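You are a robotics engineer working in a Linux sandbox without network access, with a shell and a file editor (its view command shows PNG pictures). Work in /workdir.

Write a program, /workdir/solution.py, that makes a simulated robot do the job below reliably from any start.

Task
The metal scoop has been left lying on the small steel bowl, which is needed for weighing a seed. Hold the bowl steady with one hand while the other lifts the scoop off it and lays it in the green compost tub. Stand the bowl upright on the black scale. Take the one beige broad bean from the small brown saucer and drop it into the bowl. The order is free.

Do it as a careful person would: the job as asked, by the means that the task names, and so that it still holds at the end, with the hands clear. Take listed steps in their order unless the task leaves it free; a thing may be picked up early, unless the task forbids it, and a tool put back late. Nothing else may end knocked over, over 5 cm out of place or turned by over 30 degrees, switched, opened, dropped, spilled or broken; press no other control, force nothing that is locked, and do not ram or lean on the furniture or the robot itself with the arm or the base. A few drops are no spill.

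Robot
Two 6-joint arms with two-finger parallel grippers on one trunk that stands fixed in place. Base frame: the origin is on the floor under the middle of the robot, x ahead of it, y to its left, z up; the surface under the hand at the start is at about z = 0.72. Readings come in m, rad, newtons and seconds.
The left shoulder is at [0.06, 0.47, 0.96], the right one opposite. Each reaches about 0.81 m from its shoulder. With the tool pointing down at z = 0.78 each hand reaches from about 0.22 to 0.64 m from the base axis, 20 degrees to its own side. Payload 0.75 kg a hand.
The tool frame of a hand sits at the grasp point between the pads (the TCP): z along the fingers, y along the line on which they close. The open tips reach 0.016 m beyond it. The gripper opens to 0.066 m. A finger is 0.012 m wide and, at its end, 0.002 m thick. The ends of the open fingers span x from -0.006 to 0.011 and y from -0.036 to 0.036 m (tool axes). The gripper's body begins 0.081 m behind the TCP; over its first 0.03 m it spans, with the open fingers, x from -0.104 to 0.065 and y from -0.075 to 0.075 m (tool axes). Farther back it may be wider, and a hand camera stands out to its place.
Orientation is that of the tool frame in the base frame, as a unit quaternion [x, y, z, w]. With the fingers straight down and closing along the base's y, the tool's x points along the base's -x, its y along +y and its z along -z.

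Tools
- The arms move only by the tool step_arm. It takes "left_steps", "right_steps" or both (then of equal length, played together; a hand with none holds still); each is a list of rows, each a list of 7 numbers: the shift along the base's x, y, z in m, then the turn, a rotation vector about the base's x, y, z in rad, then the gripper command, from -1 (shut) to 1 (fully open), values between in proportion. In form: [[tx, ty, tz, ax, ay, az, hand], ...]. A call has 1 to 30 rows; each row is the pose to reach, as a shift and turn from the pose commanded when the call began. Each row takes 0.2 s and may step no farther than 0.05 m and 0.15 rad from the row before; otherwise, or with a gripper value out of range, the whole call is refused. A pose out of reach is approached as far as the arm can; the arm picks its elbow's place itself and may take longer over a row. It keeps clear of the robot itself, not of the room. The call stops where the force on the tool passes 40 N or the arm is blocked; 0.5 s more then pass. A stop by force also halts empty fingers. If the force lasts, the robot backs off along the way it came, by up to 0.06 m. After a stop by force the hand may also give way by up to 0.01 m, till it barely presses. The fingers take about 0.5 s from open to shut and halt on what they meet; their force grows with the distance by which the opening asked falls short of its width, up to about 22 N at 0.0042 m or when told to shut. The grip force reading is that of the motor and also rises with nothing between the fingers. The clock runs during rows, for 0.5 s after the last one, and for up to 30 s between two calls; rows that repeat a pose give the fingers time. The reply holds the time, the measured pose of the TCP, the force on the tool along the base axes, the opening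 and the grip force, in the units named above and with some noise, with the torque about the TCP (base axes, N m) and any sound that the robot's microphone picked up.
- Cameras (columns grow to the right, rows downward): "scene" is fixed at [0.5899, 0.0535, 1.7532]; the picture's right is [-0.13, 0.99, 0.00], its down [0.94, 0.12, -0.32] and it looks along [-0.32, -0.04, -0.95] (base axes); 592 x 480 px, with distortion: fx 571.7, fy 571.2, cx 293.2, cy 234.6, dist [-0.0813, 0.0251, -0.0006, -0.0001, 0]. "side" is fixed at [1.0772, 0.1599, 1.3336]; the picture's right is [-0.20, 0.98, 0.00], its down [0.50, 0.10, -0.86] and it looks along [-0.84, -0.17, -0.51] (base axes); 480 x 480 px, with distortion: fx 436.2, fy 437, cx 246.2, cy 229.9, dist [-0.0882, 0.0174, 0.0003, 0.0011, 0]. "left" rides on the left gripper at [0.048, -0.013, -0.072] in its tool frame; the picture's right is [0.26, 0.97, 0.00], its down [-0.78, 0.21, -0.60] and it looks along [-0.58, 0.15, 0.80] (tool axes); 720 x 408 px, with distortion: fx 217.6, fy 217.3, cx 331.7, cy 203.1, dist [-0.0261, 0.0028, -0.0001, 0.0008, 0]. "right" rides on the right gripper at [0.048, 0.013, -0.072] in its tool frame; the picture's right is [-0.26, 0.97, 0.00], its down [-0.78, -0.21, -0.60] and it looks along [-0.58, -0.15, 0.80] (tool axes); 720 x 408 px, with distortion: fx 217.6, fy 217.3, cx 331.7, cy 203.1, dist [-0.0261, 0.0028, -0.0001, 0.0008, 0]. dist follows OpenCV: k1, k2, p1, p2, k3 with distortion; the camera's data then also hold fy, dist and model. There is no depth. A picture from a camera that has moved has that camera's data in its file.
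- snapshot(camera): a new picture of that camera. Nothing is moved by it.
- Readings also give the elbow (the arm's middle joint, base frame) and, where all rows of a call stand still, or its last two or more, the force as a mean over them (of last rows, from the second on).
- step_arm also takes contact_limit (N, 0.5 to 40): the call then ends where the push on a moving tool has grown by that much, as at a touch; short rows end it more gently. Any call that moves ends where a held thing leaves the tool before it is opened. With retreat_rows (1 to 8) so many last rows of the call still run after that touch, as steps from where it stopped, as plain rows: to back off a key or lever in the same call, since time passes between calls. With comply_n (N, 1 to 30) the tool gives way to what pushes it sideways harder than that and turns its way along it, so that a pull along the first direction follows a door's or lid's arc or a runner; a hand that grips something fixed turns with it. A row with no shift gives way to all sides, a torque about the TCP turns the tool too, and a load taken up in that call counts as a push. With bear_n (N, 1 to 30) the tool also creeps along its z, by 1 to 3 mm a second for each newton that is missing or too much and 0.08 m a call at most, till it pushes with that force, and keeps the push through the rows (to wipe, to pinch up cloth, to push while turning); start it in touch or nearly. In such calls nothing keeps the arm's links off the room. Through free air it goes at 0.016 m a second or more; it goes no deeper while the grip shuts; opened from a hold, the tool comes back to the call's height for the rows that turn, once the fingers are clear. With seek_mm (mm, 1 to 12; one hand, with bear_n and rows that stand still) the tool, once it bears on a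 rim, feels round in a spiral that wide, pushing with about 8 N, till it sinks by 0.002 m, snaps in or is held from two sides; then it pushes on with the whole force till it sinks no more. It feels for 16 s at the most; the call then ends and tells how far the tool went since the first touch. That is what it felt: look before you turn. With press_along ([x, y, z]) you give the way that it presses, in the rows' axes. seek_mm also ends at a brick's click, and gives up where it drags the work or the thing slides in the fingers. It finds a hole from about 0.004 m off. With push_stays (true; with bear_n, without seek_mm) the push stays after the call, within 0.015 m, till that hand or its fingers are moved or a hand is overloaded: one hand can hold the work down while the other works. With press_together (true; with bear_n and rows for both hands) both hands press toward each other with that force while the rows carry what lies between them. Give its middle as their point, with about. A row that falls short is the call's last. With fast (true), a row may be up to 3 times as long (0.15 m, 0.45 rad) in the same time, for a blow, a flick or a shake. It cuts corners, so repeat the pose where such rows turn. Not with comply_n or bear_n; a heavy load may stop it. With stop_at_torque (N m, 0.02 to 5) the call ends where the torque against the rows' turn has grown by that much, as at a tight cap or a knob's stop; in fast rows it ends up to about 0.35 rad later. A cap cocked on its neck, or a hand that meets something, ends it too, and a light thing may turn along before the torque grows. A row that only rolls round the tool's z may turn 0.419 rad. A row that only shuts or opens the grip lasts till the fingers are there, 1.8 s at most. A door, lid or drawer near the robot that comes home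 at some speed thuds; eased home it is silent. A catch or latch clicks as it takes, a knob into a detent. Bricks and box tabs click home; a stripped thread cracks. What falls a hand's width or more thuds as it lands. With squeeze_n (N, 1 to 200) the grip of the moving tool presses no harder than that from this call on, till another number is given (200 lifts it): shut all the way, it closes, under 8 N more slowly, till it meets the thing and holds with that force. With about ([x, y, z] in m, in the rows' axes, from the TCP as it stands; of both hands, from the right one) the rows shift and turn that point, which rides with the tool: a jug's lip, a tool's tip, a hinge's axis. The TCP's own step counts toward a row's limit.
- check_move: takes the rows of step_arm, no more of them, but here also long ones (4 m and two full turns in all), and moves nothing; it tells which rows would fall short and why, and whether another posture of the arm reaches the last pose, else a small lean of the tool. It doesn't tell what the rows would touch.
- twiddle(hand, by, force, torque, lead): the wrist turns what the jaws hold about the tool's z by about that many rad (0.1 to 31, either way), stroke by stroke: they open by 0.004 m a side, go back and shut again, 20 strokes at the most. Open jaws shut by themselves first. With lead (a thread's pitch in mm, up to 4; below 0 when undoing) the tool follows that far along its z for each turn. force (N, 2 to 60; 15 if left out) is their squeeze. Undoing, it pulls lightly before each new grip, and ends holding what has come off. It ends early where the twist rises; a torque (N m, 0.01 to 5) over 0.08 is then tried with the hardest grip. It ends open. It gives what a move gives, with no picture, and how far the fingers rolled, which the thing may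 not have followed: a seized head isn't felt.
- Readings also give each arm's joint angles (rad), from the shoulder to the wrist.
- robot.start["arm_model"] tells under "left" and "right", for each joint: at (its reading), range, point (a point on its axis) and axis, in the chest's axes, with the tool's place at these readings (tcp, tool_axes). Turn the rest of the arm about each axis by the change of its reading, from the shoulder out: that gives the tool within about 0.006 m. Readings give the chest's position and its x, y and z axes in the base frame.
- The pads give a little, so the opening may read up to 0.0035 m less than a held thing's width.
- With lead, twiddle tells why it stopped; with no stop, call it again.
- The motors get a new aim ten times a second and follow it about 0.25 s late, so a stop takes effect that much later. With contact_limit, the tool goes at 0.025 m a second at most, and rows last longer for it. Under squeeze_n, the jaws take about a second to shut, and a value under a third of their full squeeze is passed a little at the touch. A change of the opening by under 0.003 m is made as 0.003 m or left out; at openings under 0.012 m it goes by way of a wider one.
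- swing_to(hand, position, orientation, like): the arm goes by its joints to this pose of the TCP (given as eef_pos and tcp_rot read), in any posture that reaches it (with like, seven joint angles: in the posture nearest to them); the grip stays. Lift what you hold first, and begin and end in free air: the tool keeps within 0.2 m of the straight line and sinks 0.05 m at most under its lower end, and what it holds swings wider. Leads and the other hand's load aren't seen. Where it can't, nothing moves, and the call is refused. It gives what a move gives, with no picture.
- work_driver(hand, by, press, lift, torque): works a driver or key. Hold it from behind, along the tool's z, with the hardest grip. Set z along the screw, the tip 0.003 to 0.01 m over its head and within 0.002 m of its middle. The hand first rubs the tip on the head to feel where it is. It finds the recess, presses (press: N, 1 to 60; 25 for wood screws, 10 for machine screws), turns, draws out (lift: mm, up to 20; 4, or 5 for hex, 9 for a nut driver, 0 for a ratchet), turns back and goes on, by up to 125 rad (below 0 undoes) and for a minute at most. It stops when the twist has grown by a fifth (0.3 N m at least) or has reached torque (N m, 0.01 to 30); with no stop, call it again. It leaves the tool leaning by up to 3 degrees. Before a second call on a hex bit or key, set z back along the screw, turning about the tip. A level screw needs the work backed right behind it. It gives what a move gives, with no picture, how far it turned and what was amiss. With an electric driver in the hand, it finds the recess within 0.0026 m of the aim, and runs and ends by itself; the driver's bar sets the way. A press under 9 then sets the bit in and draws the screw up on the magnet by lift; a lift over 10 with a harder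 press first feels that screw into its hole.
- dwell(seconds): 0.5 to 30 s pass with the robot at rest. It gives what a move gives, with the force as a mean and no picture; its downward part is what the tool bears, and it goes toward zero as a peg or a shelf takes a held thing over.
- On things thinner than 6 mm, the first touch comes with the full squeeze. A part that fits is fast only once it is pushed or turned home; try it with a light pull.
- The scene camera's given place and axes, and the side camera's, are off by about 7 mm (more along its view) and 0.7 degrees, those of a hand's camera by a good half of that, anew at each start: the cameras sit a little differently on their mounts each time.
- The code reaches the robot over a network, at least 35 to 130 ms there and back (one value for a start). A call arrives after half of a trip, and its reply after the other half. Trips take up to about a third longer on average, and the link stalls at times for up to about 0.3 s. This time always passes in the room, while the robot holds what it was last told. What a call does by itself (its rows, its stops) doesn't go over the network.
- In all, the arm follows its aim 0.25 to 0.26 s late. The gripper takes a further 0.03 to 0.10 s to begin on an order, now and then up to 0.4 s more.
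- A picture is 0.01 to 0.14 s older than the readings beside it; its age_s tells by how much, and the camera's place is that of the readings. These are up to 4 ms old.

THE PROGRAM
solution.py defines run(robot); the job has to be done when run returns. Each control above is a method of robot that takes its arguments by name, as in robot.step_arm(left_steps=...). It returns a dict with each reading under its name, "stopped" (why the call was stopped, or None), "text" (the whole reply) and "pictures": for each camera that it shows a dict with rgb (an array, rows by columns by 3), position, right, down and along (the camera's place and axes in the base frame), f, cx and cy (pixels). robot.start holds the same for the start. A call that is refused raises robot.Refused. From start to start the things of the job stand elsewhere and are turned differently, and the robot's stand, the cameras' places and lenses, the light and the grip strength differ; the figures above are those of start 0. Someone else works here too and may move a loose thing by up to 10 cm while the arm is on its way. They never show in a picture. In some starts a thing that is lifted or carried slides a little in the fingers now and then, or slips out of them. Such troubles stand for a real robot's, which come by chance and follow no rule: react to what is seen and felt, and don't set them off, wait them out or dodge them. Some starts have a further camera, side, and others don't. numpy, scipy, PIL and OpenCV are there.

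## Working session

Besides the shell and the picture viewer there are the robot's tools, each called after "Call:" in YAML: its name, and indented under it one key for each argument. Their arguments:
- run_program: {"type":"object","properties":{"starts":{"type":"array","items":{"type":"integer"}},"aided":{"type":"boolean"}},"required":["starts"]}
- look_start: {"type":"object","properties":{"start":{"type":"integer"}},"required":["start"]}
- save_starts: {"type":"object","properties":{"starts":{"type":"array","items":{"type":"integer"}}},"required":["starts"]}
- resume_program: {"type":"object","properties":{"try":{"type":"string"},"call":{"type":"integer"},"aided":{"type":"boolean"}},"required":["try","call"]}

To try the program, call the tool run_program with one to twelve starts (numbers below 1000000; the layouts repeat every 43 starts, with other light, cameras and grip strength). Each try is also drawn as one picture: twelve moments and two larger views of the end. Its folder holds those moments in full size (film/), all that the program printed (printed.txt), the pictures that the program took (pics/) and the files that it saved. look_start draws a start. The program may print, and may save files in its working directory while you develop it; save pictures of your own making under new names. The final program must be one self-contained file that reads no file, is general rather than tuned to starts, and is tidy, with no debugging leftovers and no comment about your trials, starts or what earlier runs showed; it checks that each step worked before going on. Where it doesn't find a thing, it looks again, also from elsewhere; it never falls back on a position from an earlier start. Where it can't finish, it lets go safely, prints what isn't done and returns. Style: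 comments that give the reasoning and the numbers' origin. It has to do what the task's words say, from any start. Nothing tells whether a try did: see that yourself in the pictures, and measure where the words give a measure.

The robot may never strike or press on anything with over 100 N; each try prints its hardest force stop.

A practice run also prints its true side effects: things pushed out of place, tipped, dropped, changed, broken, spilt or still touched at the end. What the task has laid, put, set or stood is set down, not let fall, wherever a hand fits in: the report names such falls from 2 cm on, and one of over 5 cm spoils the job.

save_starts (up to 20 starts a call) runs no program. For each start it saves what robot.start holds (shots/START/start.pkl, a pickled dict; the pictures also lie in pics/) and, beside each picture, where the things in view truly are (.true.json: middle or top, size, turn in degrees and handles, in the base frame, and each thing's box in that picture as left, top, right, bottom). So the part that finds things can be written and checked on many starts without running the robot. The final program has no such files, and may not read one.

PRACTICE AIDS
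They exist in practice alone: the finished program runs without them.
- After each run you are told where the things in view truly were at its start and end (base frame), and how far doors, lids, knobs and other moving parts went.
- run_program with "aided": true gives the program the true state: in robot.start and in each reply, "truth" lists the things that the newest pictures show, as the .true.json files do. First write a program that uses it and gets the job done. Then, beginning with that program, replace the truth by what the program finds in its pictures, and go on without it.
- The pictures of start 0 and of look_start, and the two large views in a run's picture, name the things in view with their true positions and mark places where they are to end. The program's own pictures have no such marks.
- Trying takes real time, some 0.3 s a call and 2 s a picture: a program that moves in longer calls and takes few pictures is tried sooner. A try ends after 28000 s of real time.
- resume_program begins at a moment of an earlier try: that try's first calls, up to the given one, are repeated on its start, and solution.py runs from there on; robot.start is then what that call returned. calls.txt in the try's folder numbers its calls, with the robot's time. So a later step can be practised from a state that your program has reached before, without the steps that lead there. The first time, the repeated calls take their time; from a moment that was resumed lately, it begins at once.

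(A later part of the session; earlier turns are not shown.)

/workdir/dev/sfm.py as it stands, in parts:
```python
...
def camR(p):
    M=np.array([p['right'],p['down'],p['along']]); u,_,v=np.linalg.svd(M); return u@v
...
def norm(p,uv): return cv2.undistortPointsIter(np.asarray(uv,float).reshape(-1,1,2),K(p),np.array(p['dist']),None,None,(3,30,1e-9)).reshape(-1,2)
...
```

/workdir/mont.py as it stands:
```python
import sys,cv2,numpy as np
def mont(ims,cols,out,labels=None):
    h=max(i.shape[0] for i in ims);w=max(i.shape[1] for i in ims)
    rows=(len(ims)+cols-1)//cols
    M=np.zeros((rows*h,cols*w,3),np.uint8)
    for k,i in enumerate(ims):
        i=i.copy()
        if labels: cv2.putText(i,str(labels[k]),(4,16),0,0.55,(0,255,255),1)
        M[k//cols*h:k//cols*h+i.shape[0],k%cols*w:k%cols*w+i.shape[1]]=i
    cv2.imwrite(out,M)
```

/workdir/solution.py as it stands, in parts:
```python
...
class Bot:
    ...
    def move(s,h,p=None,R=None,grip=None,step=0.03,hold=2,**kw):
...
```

View /workdir/start0/pics/000_side.png

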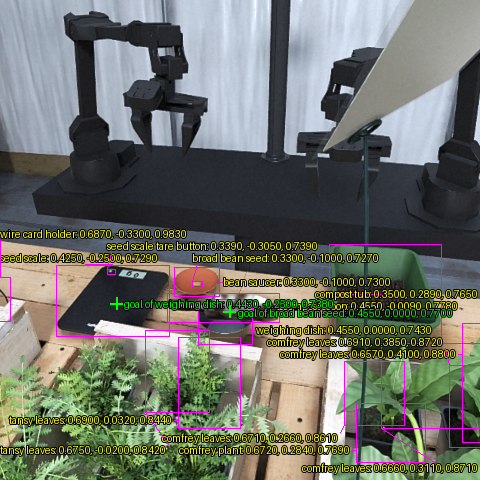

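```bash
cd /workdir && cat > dev/fr.py <<'E'
import pickle,numpy as np
from scipy.spatial.transform import Rotation as Rot
np.set_printoptions(precision=1,suppress=True,linewidth=200)
out,am=pickle.load(open('runs/007_start25/fr.pkl','rb'))
m=am['right']; J=[0,1,3,4,5,6]
def fk(q):
    R=np.eye(3); t=np.zeros(3); ax=[];pt=[]
    for k,j in enumerate(J):
        a=np.array(m['axis'][j]); a/=np.linalg.norm(a); p=np.array(m['point'][j])
        ax.append(R@a); pt.append(R@p+t)
        Q=Rot.from_rotvec(a*(q[k]-m['at'][j])).as_matrix()
        t=t+R@(p-Q@p); R=R@Q
    p=R@m['tcp']+t; 
    Jm=np.array([np.r_[np.cross(a,p-o),a] for a,o in zip(ax,pt)]).T
    return p+[0,0,.96],R@np.array(m['tool_axes']).T,Jm
cp,cR=out[0][1],out[0][2]; bp,bR=cp,cR
qprev=None
for i,(tag,p,R,q,Q,j,f,t) in enumerate(out):
    if tag!='dwell':
        cp=cp+(p-bp); cR=R@bR.T@cR
        bp,bR=(q,Q) if np.linalg.norm(q-p)>0.015 else (p,R)
    jm=np.array(j)[J]; fp,fR,Jm=fk(jm)
    e=np.r_[cp-q,Rot.from_matrix(cR@Q.T).as_rotvec()]
    dq=np.linalg.solve(Jm,e)
    print(tag[:4],(q-cp)*1000,'cmd-meas mrad',np.round(dq*1000),'moved',None if qprev is None else np.round((jm-qprev)*1000), '' if i else (fp-q)*1000); qprev=jm
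print(Jm.round(3)*1000, jm)
E
python dev/fr.py
```

```text
star [ 0.6 -5.2 -0.8] cmd-meas mrad [ 13.   8. -12. -25.  -3.  21.] moved None [-0.1 -0.   0. ]
ax0 [-0.2 -3.1 -0.6] cmd-meas mrad [ 10.   6.  -8. -25.  -0.  21.] moved [  0.   5. -11.   0.   0.  -5.] 
ax0 [-1.7 -2.3 -1. ] cmd-meas mrad [  7.   6.  -9. -25.  -0.  19.] moved [ 0.  4. -5.  0.  0. -2.] 
ax0 [-2.9 -1.8 -1.6] cmd-meas mrad [  4.   5. -11. -22.   0.  16.] moved [-1.  3. -3.  0.  0. -2.] 
ax0 [-2.8 -0.9 -1.1] cmd-meas mrad [  3.   6. -11. -23.   4.  18.] moved [-2.  4. -9.  0. -2. -5.] 
ax0 [-3.4 -2.  -1. ] cmd-meas mrad [  3.  11. -19. -20.   7.  15.] moved [-4.  0.  0.  0.  0. -2.] 
ax0 [-1.4 -1.9 -1. ] cmd-meas mrad [  6.   6. -11. -21.   4.  20.] moved [0. 0. 0. 0. 2. 0.] 
ax0 [ 0.6 -1.8 -1. ] cmd-meas mrad [  9.   2.  -3. -22.   1.  21.] moved [0. 0. 0. 0. 0. 0.] 
ax0 [ 1.3 -2.8 -3. ] cmd-meas mrad [ 12.  -3.  -0. -24.  -2.  24.] moved [2. 1. 5. 0. 0. 4.] 
ax0 [ 1.8 -3.1 -4.2] cmd-meas mrad [ 13.  -7.   3. -26.  -4.  28.] moved [2. 0. 4. 0. 0. 3.] 
ax0 [ 1.1 -2.6 -5.5] cmd-meas mrad [ 12. -10.   5. -27.  -5.  26.] moved [ 5.  0.  5. -2.  0.  4.] 
ax0 [ 1.  -2.1 -6.8] cmd-meas mrad [ 11. -15.  10. -25.  -8.  25.] moved [ 4.  0.  3.  0. -2.  5.] 
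ax0 [ -0.1  -3.7 -10.7] cmd-meas mrad [ 10. -17.   1. -24.  -3.  24.] moved [ 3.  0. 13. -1. -3.  5.] 
ax0 [  0.5  -3.1 -11.6] cmd-meas mrad [ 11. -23.   8. -26.  -6.  26.] moved [4. 0. 1. 0. 0. 5.] 
ax0 [  0.7  -4.1 -13.9] cmd-meas mrad [ 12. -26.   7. -25.  -6.  27.] moved [ 1.  0.  9. -2. -2.  4.] 
ax0 [  0.4  -4.8 -16.1] cmd-meas mrad [ 12. -29.   5. -26.  -4.  27.] moved [ 4.  0.  7.  0. -2.  3.] 
ax0 [ -0.6  -6.3 -22.2] cmd-meas mrad [ 12. -36.  -3. -25.  -1.  24.] moved [ 10. -15.   0. -30.  -3.  25.] 
ax0 [ -2.6  -6.4 -22.2] cmd-meas mrad [  8. -34.  -6. -23.  -3.  20.] moved [0. 0. 2. 0. 0. 0.] 
ax0 [ -4.2  -5.9 -21.4] cmd-meas mrad [  4. -29. -13. -21.   2.  17.] moved [ 0.  0. -4.  0.  0. -2.] 
ax0 [ -4.4  -4.6 -19.2] cmd-meas mrad [  3. -25. -13. -20.   4.  16.] moved [-1.  0. -5.  0.  0. -3.] 
ax0 [ -3.5  -4.9 -17.3] cmd-meas mrad [  5. -20. -17. -21.   7.  19.] moved [-6.  0. -7.  0.  0. -7.] 
ax1 [ -1.5  -3.6 -11.7] cmd-meas mrad [  6. -14.  -9. -18.   4.  19.] moved [  0.   0. -17.   0.   7.   0.] 
ax1 [-0.5 -3.2 -6.9] cmd-meas mrad [  8.  -5. -10. -20.   4.  18.] moved [  0.  -2. -14.   2.   7.   0.] 
ax1 [-0.4 -5.  -6.4] cmd-meas mrad [ 10.   2. -20. -19.   9.  16.] moved [ 0.  0. -2.  0.  0.  0.] 
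ax1 [ 0.9 -3.9 -0.9] cmd-meas mrad [ 10.   9. -16. -18.   7.  16.] moved [  0.   0. -17.   0.   8.   0.] 
ax1 [ 1.  -3.8  0. ] cmd-meas mrad [ 10.  11. -18. -17.   9.  16.] moved [  0.  40. -28.   9.  14. -13.] 
ax1 [ 1.  -1.7  0. ] cmd-meas mrad [  8.   4.  -4. -17.   2.  17.] moved [ 0.  0. -2.  0.  0.  0.] 
ax1 [-0.1 -2.  -3.7] cmd-meas mrad [  7.  -3.  -3. -20.   0.  19.] moved [ 0.  0. 10.  0. -2.  0.] 
ax1 [-1.5 -2.  -8.5] cmd-meas mrad [  5. -12.  -1. -20.  -1.  19.] moved [ 0.  2. 16.  0. -7.  0.] 
ax1 [ -2.6  -2.7 -13.1] cmd-meas mrad [  4. -20.  -2. -21.  -0.  20.] moved [ 0.  0. 14.  0. -8.  0.] 
ax1 [ -3.4  -2.8 -16.4] cmd-meas mrad [  4. -26.  -1. -23.  -1.  23.] moved [-1.  0. 11.  0. -4.  0.] 
ax1 [ -2.7  -3.1 -22. ] cmd-meas mrad [  7. -42.  10. -28.  -8.  30.] moved [-11. -25.  13.   0.  -5.  -1.] 
ax1 [ -3.2  -3.5 -23.2] cmd-meas mrad [  6. -42.   7. -29.  -6.  31.] moved [-2. -7. 14.  0. -7.  0.] 
ax1 [ -3.6  -3.  -22.7] cmd-meas mrad [  5. -43.  10. -29.  -9.  30.] moved [ 0. -5. 11.  1. -3.  0.] 
ax1 [ -4.2  -2.3 -22.7] cmd-meas mrad [  4. -44.  12. -29. -10.  29.] moved [-1. -5.  9. -1. -6.  0.] 
ax1 [ -4.   -2.8 -22.3] cmd-meas mrad [  4. -42.   9. -29.  -9.  30.] moved [-2. -9. 15.  0. -7.  0.] 
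ax1 [ -4.   -4.8 -22.3] cmd-meas mrad [  6. -36.  -3. -29.  -3.  30.] moved [0. 0. 0. 0. 0. 0.] 
ax1 [ -3.4  -6.3 -21.4] cmd-meas mrad [  8. -28. -14. -26.   5.  29.] moved [ 0.  0. -1.  0.  0.  0.] 
ax1 [ -2.3  -6.  -17.9] cmd-meas mrad [ 10. -21. -14. -27.   5.  30.] moved [  0.   0. -13.   0.   6.   0.] 
ax1 [ -1.3  -5.9 -14.3] cmd-meas mrad [ 11. -15. -14. -25.   4.  28.] moved [  0.  -1. -10.   0.   3.   0.] 
ax1 [ -1.1  -5.8 -10.2] cmd-meas mrad [ 11.  -6. -18. -25.   5.  28.] moved [  2.   0. -12.   0.   9.   0.] 
ax2 [ -1.2  -6.1 -12.2] cmd-meas mrad [ 11.  -9. -19. -23.   6.  26.] moved [0. 0. 0. 0. 2. 0.] 
ax2 [ -0.7  -5.4 -12.1] cmd-meas mrad [ 11. -11. -15. -22.   6.  23.] moved [ 0.  0. -7.  0.  5.  0.] 
ax2 [ -1.   -5.  -12.8] cmd-meas mrad [ 10. -12. -15. -22.   7.  21.] moved [ 1.  0. -4.  0.  3.  0.] 
ax2 [ -1.1  -5.5 -14.6] cmd-meas mrad [ 10. -16. -15. -21.   5.  21.] moved [ 0.  0. -2.  0.  5.  0.] 
ax2 [ -0.7  -5.1 -14.3] cmd-meas mrad [ 10. -17. -11. -22.   3.  22.] moved [ 0.  0. -7.  1.  7. -4.] 
ax2 [ -0.5  -4.9 -11.9] cmd-meas mrad [ 10. -15.  -5. -23.  -4.  24.] moved [ 0.  0. -1.  0.  0.  0.] 
ax2 [ -0.8  -4.7 -10. ] cmd-meas mrad [ 10. -13.  -4. -26.  -7.  28.] moved [0. 0. 0. 0. 0. 0.] 
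ax2 [-0.5 -3.8 -8. ] cmd-meas mrad [  9. -11.   0. -25.  -9.  27.] moved [ 0.  0.  0. -1. -3.  0.] 
ax2 [-0.3 -2.9 -5.9] cmd-meas mrad [ 10.  -7.  -1. -27.  -4.  31.] moved [ 0.  0.  0.  0. -5.  0.] 
ax2 [ 0.1 -1.6 -3.6] cmd-meas mrad [ 10.  -7.   6. -28.  -7.  30.] moved [ 0.  0.  0.  0. -5.  4.] 
ax2 [-0.2 -1.6 -2.9] cmd-meas mrad [  9.  -4.   3. -27.  -5.  28.] moved [ 2.  0.  3.  0. -6.  3.] 
ax2 [-0.1 -1.3 -0.9] cmd-meas mrad [  8.  -2.   5. -27.  -8.  28.] moved [ 0.  0.  0.  0. -1.  0.] 
ax2 [ 1.5 -1.5  3.1] cmd-meas mrad [ 11.  11.  -6. -24.   5.  20.] moved [  2.  14.  23. -11. -27.  18.] 
ax2 [ 1.2 -1.3  3.4] cmd-meas mrad [ 10.  11.  -5. -24.   4.  20.] moved [ 0.  1.  2.  0. -3.  1.] 
ax2 [ 1.4 -1.7  4.3] cmd-meas mrad [ 11.  13.  -6. -24.   3.  21.] moved [ 0.  2.  1.  0. -4.  2.] 
ax2 [ 0.8 -2.8  0.5] cmd-meas mrad [ 11.  10. -13. -22.   9.  19.] moved [0. 0. 6. 0. 2. 0.] 
ax2 [ 0.4 -3.1 -1.9] cmd-meas mrad [ 11.   8. -17. -22.  13.  20.] moved [ 0.  0.  1.  0.  0. -3.] 
ax2 [ 0.1 -4.2 -4.3] cmd-meas mrad [ 10.   4. -18. -20.  11.  22.] moved [ 0.  0.  0.  0.  4. -6.] 
ax2 [ 0.3 -4.  -4.8] cmd-meas mrad [ 11.   1. -13. -21.   7.  20.] moved [ 0.  0. -3.  2.  7.  0.] 
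ax2 [ 0.2 -4.1 -5.5] cmd-meas mrad [ 10.   1. -15. -21.   9.  19.] moved [ 0. -2. -5.  0.  7. -1.] 
dwel [ 0.2 -4.1 -5.5] cmd-meas mrad [ 10.   1. -15. -21.   9.  19.] moved [0. 0. 0. 0. 0. 0.] 
rand [ -2.6  -4.3 -13.2] cmd-meas mrad [  6. -13. -15. -21.   7.  19.] moved [ 0.  0. -2.  3. 12. -9.] 
rand [ -4.4  -3.8 -18.5] cmd-meas mrad [  3. -28.  -6. -23.   0.  23.] moved [  0.   2.  26.   0. -14.   0.] 
rand [-4.6 -0.8  0.8] cmd-meas mrad [  0.  10. -10. -22.  -4.  17.] moved [  -9.   49. -167.    9.   56.  -24.] 
rand [ -1.2  -7.3 -20.3] cmd-meas mrad [ 12. -30.  -8. -26.   2.  24.] moved [ 18. -61. 218. -12. -79.  54.] 
rand [ -1.4  -5.4 -21.8] cmd-meas mrad [ 10. -38.   1. -26.  -1.  26.] moved [ 41. -12.  12. -18. -19.  50.] 
rand [ -4.9  -5.3 -25.2] cmd-meas mrad [  3. -34. -17. -20.  12.  16.] moved [-31.  -2. -25.   9.  12. -45.] 
rand [-2.6 -2.1 -2.7] cmd-meas mrad [  4.  10. -23. -20.  14.  14.] moved [  -7.   49. -172.   16.   75.  -40.] 
rand [ -3.5  -0.4 -10. ] cmd-meas mrad [  1. -17.   2. -21.  -3.  14.] moved [-42.   1.  54.   9.  -9. -33.] 
rand [-0.8 -5.3  0.1] cmd-meas mrad [ 10.  11. -14. -25.  -6.  24.] moved [ 9.  9. -5.  0. -7. 10.] 
rand [ -0.8  -5.7 -21.1] cmd-meas mrad [ 11. -38.   5. -26.  -6.  26.] moved [ 30. -30.  85.  -9. -13.  40.] 
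rand [ -0.7  -5.1 -21.9] cmd-meas mrad [  9. -44.  14. -24. -17.  28.] moved [ 14. -22.   2. -12. -11.  16.] 
rand [-2.3 -2.2 -2.8] cmd-meas mrad [  4.   5. -14. -20.   5.  21.] moved [-23.  -2. -79.  12.  24. -42.] 
rand [ 0.9 -3.4 -7.1] cmd-meas mrad [ 11.  -6.  -7. -22.   6.  25.] moved [ 9.  2. 53.  0. -5. 21.] 
rand [ -5.1  -3.9 -14.6] cmd-meas mrad [  3. -14. -18. -23.   4.  19.] moved [-48.  -2.  -6.  12.   7. -58.] 
rand [-0.  -3.4  0.3] cmd-meas mrad [ 10.   9. -12. -23.   0.  26.] moved [  18.   79. -143.    2.   44.    6.] 
rand [  0.7  -3.3 -12. ] cmd-meas mrad [ 11. -21.   6. -23.  -7.  27.] moved [ 38.   0. -28.   0.  61.  21.] 
rand [-3.7 -2.6 -0.5] cmd-meas mrad [  3.  10. -15. -20.  -4.  15.] moved [-35.  38. -43.   5. -19. -30.] 
rand [ -1.7  -5.3 -22. ] cmd-meas mrad [  9. -39.   4. -26.  -6.  25.] moved [ 39. -89. 223. -17. -86.  77.] 
rand [ -2.8  -7.  -26.7] cmd-meas mrad [  8. -42.  -5. -23.  -5.  24.] moved [ 14. -19.  -2. -11.  -2.   8.] 
rand [ -3.6  -3.8 -22.1] cmd-meas mrad [  4. -38.   1. -21.  -3.  18.] moved [-54.  -9.  48.   0. -66. -33.] 
rand [  0.4  -4.9 -24.3] cmd-meas mrad [ 11. -43.   1. -18.   0.  21.] moved [ 15. -51.   1.   2.  54.   0.] 
rand [-0.2 -3.1 -0.9] cmd-meas mrad [  9.   6.  -9. -23.  -0.  25.] moved [ 20.  39. -66.   0.  -3.  18.] 
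rand [-2.1 -1.3 -3.2] cmd-meas mrad [  3.   4. -14. -18.   7.  10.] moved [ -25.  126. -196.   19.   89.  -60.] 
rand [ -0.3  -5.  -23.3] cmd-meas mrad [ 10. -45.  10. -22.  -6.  22.] moved [ 54. -95. 243. -21. -80.  98.] 
rand [ -2.3  -3.3 -27.4] cmd-meas mrad [  7. -49.   6. -25.  -4.  25.] moved [ -68.  -17.  -78.   28.   33. -106.] 
[[-464.  -41. -132. -158.  -75.    0.]
 [ 330.  -72. -232.   72. -183.    0.]
 [   0. -567. -322.  -56.  -26.    0.]
 [   0. -869. -869.  477. -865.  334.]
 [   0.  494.  494.  839.  396.   -1.]
 [1000.    0.    0. -261. -306. -943.]] [ 1.1  0.7  1.1 -0.3  1.2 -0.4]
```

```bash
cd /workdir
cat > dev/show.py <<'E'
import pickle,sys,cv2,numpy as np
sys.path.insert(0,'/workdir')
from mont import mont
tags=sys.argv[1].split(','); starts=sys.argv[2].split(',')
ims=[];lab=[]
for s in starts:
    L=pickle.load(open(f'runs/006_start{s}/log.pkl','rb'))
    for l in L:
        if l['tag'] in tags and (len(sys.argv)<4 or l['cam'] in sys.argv[3].split(',')):
            ims.append(l['pic']['rgb'][...,::-1]); lab.append(f"{s} {l['tag']} {l['cam']}")
mont(ims,2,'v/a.png',lab)
E
python dev/show.py bowl0.07,scoop0.06 1,11,18,27
```

```text
(no output)
```

View /workdir/v/a.png

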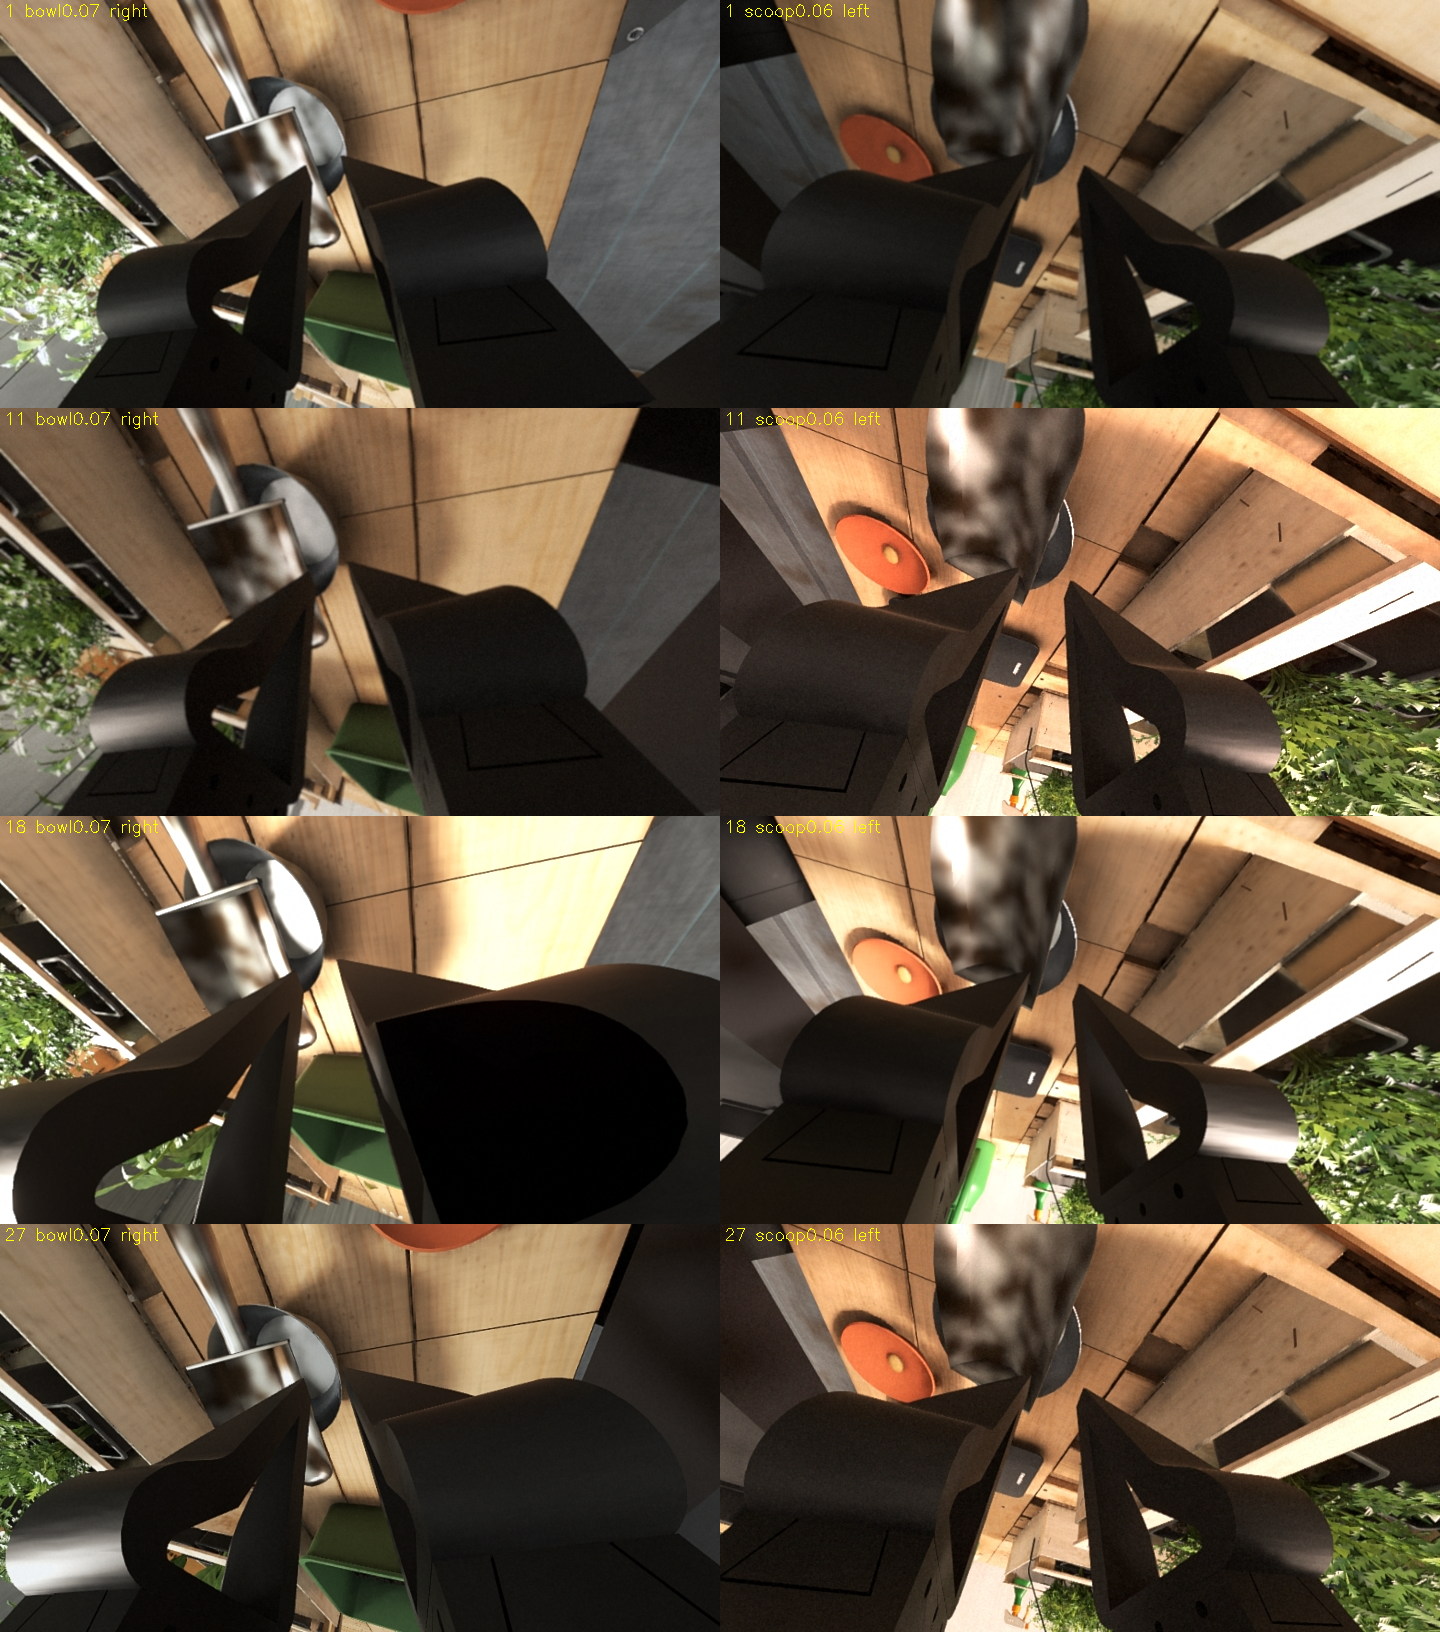

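```bash
cd /workdir && python dev/show.py tub,scale,bean7 1,18 && python - <<'E'
import pickle,numpy as np,sys
sys.path.insert(0,'dev')
from sfm import *
np.set_printoptions(precision=1,suppress=True,linewidth=200)
for s in [0,1,2,3,11,18,27]:
    st=pickle.load(open(f'shots/{s}/start.pkl','rb'))
    for h in('left','right'):
        p=st['pictures'][h]; R=Rot.from_quat(st[h+'_tcp_rot']).as_matrix()
        print(s,h,R.T@(np.array(p['position'])-st[h+'_eef_pos'])*1000,(camR(p)@R)[2]*100,p['f'],p['cx'],p['cy'],end=' | ')
    print()
print(st.keys(), st['pictures']['left'].keys())
E
```

```text
0 left [ 48.4 -13.2 -72.5] [-57.4  15.4  80.4] 217.6 331.7 203.1 | 0 right [ 48.6  11.7 -73.3] [-57.4 -15.3  80.4] 217.6 331.7 203.1 | 
1 left [ 48.4 -13.  -72.8] [-57.7  15.3  80.2] 217.6 331.7 203.1 | 1 right [ 48.5  11.8 -73.3] [-57.7 -15.3  80.2] 217.6 331.7 203.1 | 
2 left [ 48.2 -12.9 -72.5] [-57.6  15.3  80.3] 217.6 331.7 203.1 | 2 right [ 48.8  12.1 -73.4] [-57.7 -15.3  80.2] 217.6 331.7 203.1 | 
3 left [ 48.6 -13.  -72.4] [-57.6  15.3  80.3] 217.6 331.7 203.1 | 3 right [ 48.9  12.  -73.2] [-57.8 -15.3  80.2] 217.6 331.7 203.1 | 
11 left [ 48.5 -12.9 -72.6] [-57.6  15.3  80.3] 217.6 331.7 203.1 | 11 right [ 49.   12.1 -73.4] [-57.7 -15.2  80.3] 217.6 331.7 203.1 | 
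18 left [ 48.5 -13.2 -72.4] [-57.5  15.5  80.3] 217.6 331.7 203.1 | 18 right [ 48.5  11.9 -73.6] [-57.7 -15.1  80.3] 217.6 331.7 203.1 | 
27 left [ 48.4 -13.1 -72.6] [-57.7  15.4  80.2] 217.6 331.7 203.1 | 27 right [ 48.5  11.8 -73.5] [-57.7 -15.1  80.3] 217.6 331.7 203.1 | 
dict_keys(['stopped', 'text', 't', 'left_eef_pos', 'left_tcp_rot', 'left_force', 'left_ft_torque', 'left_finger_gap', 'left_gripper_force', 'left_joint angles', 'left_elbow', 'right_eef_pos', 'right_tcp_rot', 'right_force', 'right_ft_torque', 'right_finger_gap', 'right_gripper_force', 'right_joint angles', 'right_elbow', 'chest position', 'chest axes', 'pictures', 'arm_model']) dict_keys(['position', 'right', 'down', 'along', 'f', 'cx', 'cy', 'fy', 'dist', 'model', 'age_s', 'rgb'])
```

View /workdir/v/a.png

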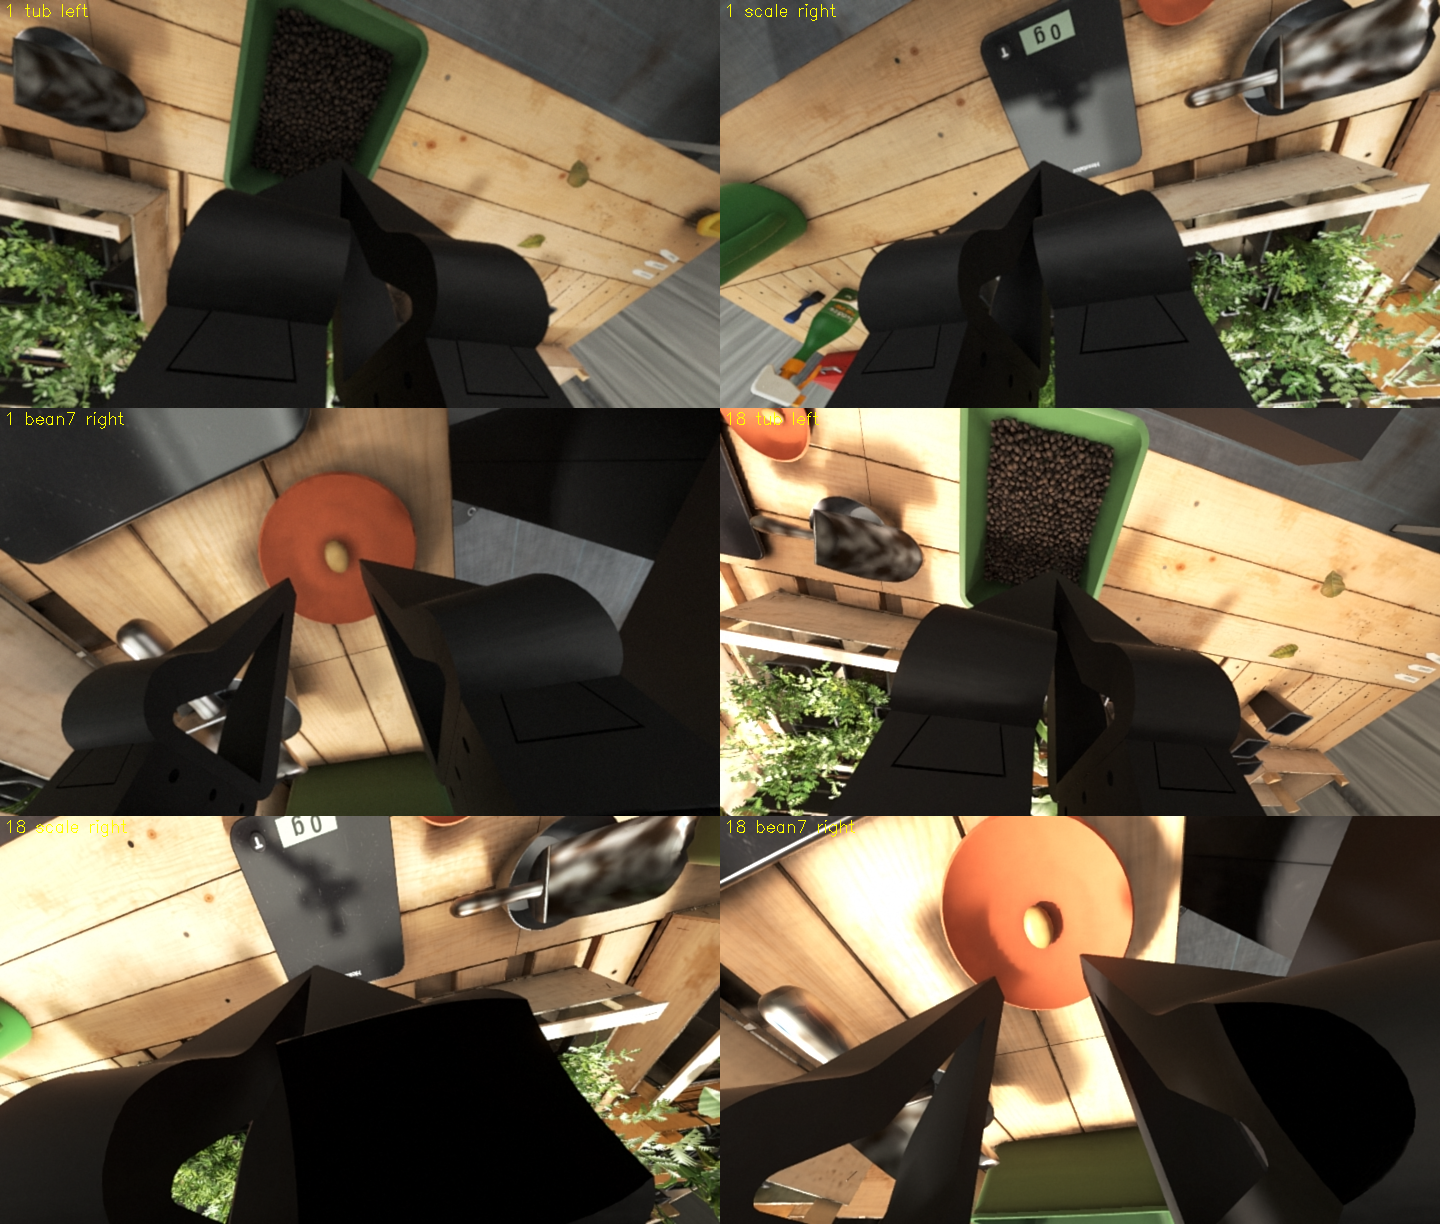

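```bash
mkdir -p /workdir/src && cd /workdir && cat > src/a_head.py <<'E'
"""Clear the scoop off the bowl, stand the bowl on the scale and put the bean into it.

The right hand pinches the bowl's rim and keeps it while the left hand pinches the
scoop's side wall, lifts the scoop off and lays it in the tub. The right hand then
carries the bowl to the scale and fetches the bean.

Lengths are in metres and angles in degrees unless a name says otherwise.
"""
import cv2
import numpy as np
from scipy.spatial.transform import Rotation

UP = np.array([0.0, 0.0, 1.0])
BENCH = 0.72        # height of the bench top


class Trouble(Exception):
    """A step that did not work; the text says what was seen or felt."""


# ---------------------------------------------------------------- geometry

def unit(v):
    v = np.asarray(v, float)
    return v / np.linalg.norm(v, axis=-1, keepdims=True)


def turn(rotvec):
    return Rotation.from_rotvec(rotvec).as_matrix()


def rotvec(matrix):
    return Rotation.from_matrix(matrix).as_rotvec()


def about_z(angle):
    return turn(UP * np.radians(angle))


def heading(azimuth):
    """The level unit vector at this angle from the base's x."""
    return about_z(azimuth)[:, 0]


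def azimuth_of(v):
    return np.degrees(np.arctan2(v[1], v[0]))


def wrap(angle, period=360.0):
    return (angle + period / 2) % period - period / 2


def tool_frame(fingers, camera_side):
    """Tool axes with z along `fingers` and x, the camera's side, nearest to `camera_side`."""
    z = unit(fingers)
    x = unit(camera_side - z * (z @ camera_side))
    return np.column_stack([x, np.cross(z, x), z])


def leaning(azimuth, lean, camera_azimuth):
    """A hand that points down, its wrist tipped by `lean` toward `azimuth`."""
    back = UP * np.cos(np.radians(lean)) + heading(azimuth) * np.sin(np.radians(lean))
    return tool_frame(-back, heading(camera_azimuth))


def astride(outward, slope, lean, up=UP):
    """A hand astride a wall that flares toward `outward` by `slope`.

    The wrist is tipped along the wall by `lean`, toward the camera's side.
    """
    along = np.cross(up, outward)
    slope, lean = np.radians([slope, lean])
    wall = up * np.cos(slope) + outward * np.sin(slope)
    return tool_frame(-(wall * np.cos(lean) + along * np.sin(lean)), along)

E
cat > src/b_arm.py <<'E'

# ---------------------------------------------------------------- moving an arm

OPEN = 0.066        # widest opening of the fingers
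TIP = 0.016         # the fingertips lie this far beyond the TCP
JOINTS = [0, 1, 3, 4, 5, 6]     # the third of the seven listed joints is fixed


class Arm:
    """One arm, moved along straight lines with its joints' friction made up for.

    A joint rests anywhere within a band about its command, and while it moves it trails
    at the band's edge. At the shoulder that band is worth 3 cm at the fingertips. So each
    joint is commanded ahead of its path by half the band, and the band's middle, which
    shifts with posture and load, is learnt from every move.
    """

    # Half the bands in rad, waist to wrist: a tenth under what to-and-fro moves measure,
    # so that a correction falls short rather than overshoots.
    PLAY = np.array([0.004, 0.024, 0.011, 0.003, 0.007, 0.005])

    def __init__(self, robot, side):
        self.robot, self.side = robot, side
        start = robot.start
        model = start["arm_model"][side]
        chest, axes = np.array(start["chest position"]), np.array(start["chest axes"])
        self.rest = np.array(model["at"])[JOINTS]
        self.limits = np.array(model["range"])[JOINTS]
        self.points = chest + np.array(model["point"])[JOINTS] @ axes
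        self.axes = unit(np.array(model["axis"])[JOINTS] @ axes)
        self.rest_p = chest + np.array(model["tcp"]) @ axes
        self.rest_R = Rotation.from_matrix((np.array(model["tool_axes"]) @ axes).T).as_matrix()
        self.shoulder = self.points[1]
        self.sense(start)
        self.aim = self.p, self.R           # the pose last commanded
        self.bias = np.zeros(6)             # command minus reading at the bands' middle
        self.way = np.zeros(6)              # the way that each joint last turned
        self.opening = OPEN

    def sense(self, reply):
        def reading(name):
            return np.array(reply[f"{self.side}_{name}"], float)
        self.p = reading("eef_pos")
        self.R = Rotation.from_quat(reading("tcp_rot")).as_matrix()
        self.gap = float(reading("finger_gap"))
        self.force = reading("force")
        # The joint readings are coarser than the tool's, so they only seed the angles.
        seed = reading("joint angles")[JOINTS]
        self.q = self.inverse(self.p, self.R, seed, margin=-1.0)
        if self.q is None:
            self.q = seed

    def forward(self, q):
        """The tool's place, its axes and the Jacobian at these joint angles."""
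        R, shift = np.eye(3), np.zeros(3)
        axes, points = [], []
        for axis, point, step in zip(self.axes, self.points, turn(self.axes * (q - self.rest)[:, None])):
            axes.append(R @ axis)
            points.append(R @ point + shift)
            shift = shift + R @ (point - step @ point)
            R = R @ step
        p = R @ self.rest_p + shift
        return p, R @ self.rest_R, np.hstack([np.cross(axes, p - np.array(points)), axes]).T

    def inverse(self, p, R, seed, margin=0.06):
        """The joint angles near `seed` for a pose, or None if it is out of their range."""
        q = np.array(seed)
        for _ in range(60):
            at, axes, jacobian = self.forward(q)
            miss = np.r_[p - at, rotvec(R @ axes.T)]
            if np.abs(miss).max() < 2e-5:
                inside = (q > self.limits[:, 0] + margin) & (q < self.limits[:, 1] - margin)
                return q if inside.all() else None
            step = jacobian.T @ np.linalg.solve(jacobian @ jacobian.T + 1e-6 * np.eye(6), miss)
            q += step / max(1.0, np.abs(step).max() / 0.3)
        return None

    def line(self, p, R, speed, origin=None):
        """Joint angles, row by row, along the straight line to a pose; None if it has a gap.

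        The line starts and ends slowly, since a joint that arrives fast coasts on.
        """
        p0, R0, q = origin or (self.p, self.R, self.q)
        swing = rotvec(R @ R0.T)
        rows = int(np.ceil(1.5 * max(np.linalg.norm(p - p0) / speed, np.linalg.norm(swing) / 0.5) / 0.2)) + 1
        path = []
        for share in (1 - np.cos(np.linspace(0, np.pi, rows + 1)[1:])) / 2:
            before, q = q, self.inverse(p0 + (p - p0) * share, turn(swing * share) @ R0, q)
            if q is None or np.abs(q - before).max() > 0.6:
                return None
            path.append(q)
        return path

    def play(self, path, learn=True):
        """Follow a path of joint angles. Returns why it was stopped, or None."""
        poses, start, turned_at = [self.aim], self.q, self.q.copy()
        peak = self.q.copy()
        for q in path:
            # A joint changes its way only for more than 1 mrad: half a millimetre at most.
            back = ((q - peak) * self.way < -0.001) | ((self.way == 0) & (np.abs(q - peak) > 0.001))
            turned_at = np.where(back, peak, turned_at)
            self.way = np.where(back, np.sign(q - peak), self.way)
            peak = np.where((q - peak) * self.way > 0, q, peak)
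            command = q + self.bias + self.way * self.PLAY
            p, R, _ = self.forward(command)
            p0, R0 = poses[-1]
            swing = rotvec(R @ R0.T)
            parts = int(max(np.linalg.norm(p - p0) / 0.048, np.linalg.norm(swing) / 0.145)) + 1
            poses += [(p0 + (p - p0) * k / parts, turn(swing * k / parts) @ R0) for k in range(1, parts + 1)]
        poses = poses[1:] + [poses[-1]]
        for first in range(0, len(poses), 30):
            stopped = self.send(poses[first:first + 30])
            if stopped:
                return stopped
        if learn:
            lag = command - self.q
            edge = lag - self.way * self.PLAY
            slid = ((self.q - start) * self.way > 0.001) | (np.abs(path[-1] - turned_at) > 2 * self.PLAY)
            self.bias = np.where(slid, edge, np.clip(self.bias, lag - self.PLAY, lag + self.PLAY))
        return None

    def send(self, poses, **options):
        p0, R0 = self.aim
        hand = 2 * self.opening / OPEN - 1
        rows = [[*map(float, p - p0), *map(float, rotvec(R @ R0.T)), float(hand)] for p, R in poses]
        reply = self.robot.step_arm(**{f"{self.side}_steps": rows}, **options)
        self.sense(reply)
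        self.aim = poses[-1]
        TEXT(self, reply)
        # Friction and sag leave the tool 3 cm off its command at most. Beyond that, or after
        # a stop, the robot has given up the command and holds the pose that it got to.
        if reply["stopped"] or np.linalg.norm(self.aim[0] - self.p) > 0.06:
            self.aim, self.bias, self.way = (self.p, self.R), np.zeros(6), np.zeros(6)
            return reply["stopped"] or "fell short"
        return None

    def go(self, p, R=None, speed=0.15, within=None):
        """Go straight to a pose; with `within`, correct until it is read that near."""
        p, R = np.asarray(p, float), self.R if R is None else R
        for _ in range(4):
            path = self.line(p, R, speed)
            if path is None:
                raise Trouble(f"the {self.side} hand does not reach {np.round(p, 3)}")
            stopped = self.play(path)
            MOVE(self, p, R)
            if stopped:
                raise Trouble(f"the {self.side} arm was stopped: {stopped}")
            if within is None or np.linalg.norm(self.p - p) < within:
                break

    def lower(self, p, R, beyond, way=-UP):
        """Go on from the pose (p, R) in 2 mm steps until something bears the hand.

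        The arm is soft, so a few millimetres of command beyond a touch are only a newton
        or two. The touch shows as the tool falling behind. Returns whether it came.
        """
        lag = (p - self.p) @ way
        for depth in np.arange(0.002, beyond + 0.0061, 0.002):
            q = self.inverse(p + way * depth, R, self.q)
            if q is None or self.play([q], learn=False):
                raise Trouble(f"the {self.side} hand was stopped on its way down")
            behind = (p + way * depth - self.p) @ way
            LOWER(self, depth, behind)
            lag = min(lag, behind)
            if behind - max(lag, 0.0) > 0.005:
                return True
        return False

    def grip(self, opening, squeeze=200):
        """Set the fingers and give them time; 200 N stands for no limit on the squeeze."""
        self.opening = opening
        self.send([self.aim] * 6, squeeze_n=squeeze)
        return self.gap

E
cat > src/z_debug.py <<'E'

import pickle
np.set_printoptions(precision=1, suppress=True, linewidth=200)
LOG = []
LAST = {}
def TEXT(arm, reply):
    LAST.update({k: v for k, v in reply.items() if k not in ('pictures', 'text', 'truth')})
    extra = [l for l in reply['text'].split('\n') if not l.startswith(('left', 'right', 'chest', 't:'))]
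    if extra or reply['stopped']: print('   TEXT', reply['stopped'], extra)
def MOVE(arm, p, R):
    print(f"  {arm.side[0]} t={LAST['t']:.0f} to", p * 1000, 'err', (arm.p - p) * 1000, 'deg', np.degrees(rotvec(arm.R @ R.T)), 'bias', np.round(arm.bias * 1000), 'way', arm.way.astype(int), 'F', arm.force, 'gap', round(arm.gap * 1000, 1))
def LOWER(arm, depth, behind):
    print(f"    lower {depth*1000:.0f} behind {behind*1000:.1f}", arm.p * 1000, arm.force)
E
cat > dev/t1.py <<'E'
def run(robot):
    L, Rr = Arm(robot, 'left'), Arm(robot, 'right')
    T = {}
    def snap(c, tag):
        r = robot.snapshot(camera=c)
        LOG.append(dict(tag=tag, cam=c, pic=r['pictures'][c], read=dict(LAST), truth=r.get('truth')))
        t = r['truth']; t = t['things'] if isinstance(t, dict) else t
        T.update({x['name']: x for x in t})
        for n in ('weighing dish', 'compost scoop', 'broad bean seed'):
            x = [x for x in t if x['name'] == n]
            if x and c != 'scene': print('   #', tag, n, x[0]['centre'], x[0]['yaw'], x[0]['tilt'])
    try:
        job(robot, L, Rr, T, snap)
    except Trouble as e:
        print('TROUBLE', e)
    pickle.dump(LOG, open('log.pkl', 'wb'))
def job(robot, L, R, T, snap):
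    down = leaning(0, 0, 180)
    L.go([0.29, 0.33, 1.05], down); R.go([0.29, -0.33, 1.05], down)
    for c in ('scene', 'left', 'right'): snap(c, 'park')
    bowl = np.array(T['weighing dish']['centre']); sc = T['compost scoop']
    out = heading(180); Rb = astride(out, 20, 0)
    rim = np.r_[bowl[:2], 0.766] + out * 0.0535
    pb = rim + Rb[:, 2] * (0.012 - TIP)
    R.opening = 0.014
    R.go(pb - Rb[:, 2] * 0.13, Rb); snap('right', 'bowl13')
    R.go(pb - Rb[:, 2] * 0.045, Rb, 0.08, 0.0015); snap('right', 'bowl45')
    R.go(pb - Rb[:, 2] * 0.02, Rb, 0.04, 0.0015); snap('right', 'bowl20')
    R.go(pb, Rb, 0.03); snap('right', 'bowl0')
    print('bowl gap', R.grip(0)); snap('right', 'bowlheld')
    held = R.p.copy(), R.R.copy()
    front = heading(sc['yaw'] + 180); pit = np.radians(sc['tilt'])
    u = front * np.cos(pit) + UP * np.sin(pit); v = np.cross(UP, front); w = np.cross(u, v)
    c = np.array(sc['centre'])
    wall = c + 0.015 * u - 0.0365 * v + 0.010 * w
    for lean in range(15, 40, 2):
        Rs = astride(-v, 8, lean); ps = wall + Rs[:, 2] * (0.013 / np.cos(np.radians(lean)) - TIP)
        if np.linalg.norm(ps - 0.26 * Rs[:, 2] - L.shoulder) < 0.58 and np.linalg.norm(ps - 0.2 * Rs[:, 2] - L.shoulder) < 0.585: break
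    print('lean', lean)
    L.opening = 0.024
    L.go(ps - Rs[:, 2] * 0.13, Rs); snap('left', 'scoop13')
    L.go(ps - Rs[:, 2] * 0.05, Rs, 0.08, 0.0015); snap('left', 'scoop50')
    L.go(ps - Rs[:, 2] * 0.025, Rs, 0.04, 0.0015); snap('left', 'scoop25'); snap('right', 'bowlheld2')
    L.go(ps, Rs, 0.03); snap('left', 'scoop0')
    print('scoop gap', L.grip(0)); snap('left', 'scoopheld'); snap('scene', 'both')
    inhand = L.R.T @ (c - L.p); R0 = L.R.copy()
    L.go(ps + [0, 0.01, 0.03], Rs, 0.04); snap('left', 'scooplift'); snap('right', 'bowlheld3')
    L.go(ps + [-0.02, 0.05, 0.10], Rs, 0.08); snap('left', 'scooplift2')
    tub = T['compost tub']
    az = min((tub['yaw'] + a for a in (30, -30, 150, -150)), key=lambda a: abs(wrap(a - 55)))
    print('tub', tub['centre'], tub['yaw'], 'az', wrap(az))
    Rt = about_z(az - azimuth_of(front)) @ R0
    Rt = turn(np.cross(heading(az), UP) * np.radians(max(0, lean - 24))) @ Rt
    pt = np.r_[tub['centre'][:2], 0.86] - Rt @ inhand
    L.go(pt, Rt, 0.12, 0.003); snap('left', 'overtub'); snap('scene', 'overtub')
    pt = pt - UP * 0.06
    L.go(pt, Rt, 0.05)
    print('touch', L.lower(pt, Rt, 0.05)); snap('left', 'intub')
    L.grip(0.02); snap('left', 'released')
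    L.go(L.p - L.R[:, 2] * 0.04 + UP * 0.02, None, 0.05); L.go(L.p + UP * 0.1); snap('left', 'laid')
    L.go([0.29, 0.33, 1.05], down); snap('left', 'laid2'); snap('right', 'bowlheld4')
    pan = np.array(T['seed scale pan']['top'])
    R.go(held[0] + UP * 0.045, held[1], 0.04); snap('right', 'bowllift')
    Z = about_z(-35); Rp = Z @ held[1]; pp = pan + Z @ (held[0] - np.r_[bowl[:2], BENCH])
    R.go(pp + UP * 0.03, Rp, 0.08, 0.002); snap('right', 'overscale'); snap('scene', 'overscale')
    R.go(pp + UP * 0.01, Rp, 0.03)
    print('touch', R.lower(pp + UP * 0.01, Rp, 0.02)); snap('right', 'onscale')
    R.grip(0.018)
    R.go(R.p - R.R[:, 2] * 0.05, None, 0.05); snap('right', 'stood')
    R.go(R.p + UP * 0.06); snap('right', 'stood2')
    bean = np.array(T['broad bean seed']['centre'])
    Rn = leaning(0, 14 if bean[0] < 0.26 else 0, -90); pn = bean - Rn[:, 2] * TIP
    R.opening = 0.03
    R.go(pn - Rn[:, 2] * 0.10, Rn); snap('right', 'bean10')
    R.go(pn - Rn[:, 2] * 0.035, Rn, 0.08, 0.0015); snap('right', 'bean35')
    R.go(pn + UP * 0.008, Rn, 0.03, 0.0015); snap('right', 'bean8')
    print('touch', R.lower(pn + UP * 0.008, Rn, 0.02)); snap('right', 'bean0')
    print('bean gap', R.grip(0, 10)); snap('right', 'beanheld')
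    R.go(pn + UP * 0.09, Rn, 0.06); snap('right', 'beanlift')
    Rd = leaning(0, 0, -90); pd = np.r_[T['weighing dish']['centre'][:2], 0.738 + 0.012 + TIP]
    R.go(pd + UP * 0.07, Rd, 0.1); snap('right', 'overbowl')
    R.go(pd, Rd, 0.05); snap('right', 'inbowl')
    R.grip(0.028); snap('right', 'dropped')
    R.go(pd + UP * 0.09, Rd, 0.08); snap('right', 'final')
    R.go([0.29, -0.33, 1.05], down); snap('scene', 'final'); snap('right', 'final2')
E
cat src/a_head.py src/b_arm.py src/z_debug.py dev/t1.py > solution.py && python -c "import solution"
```

```text
(no output)
```

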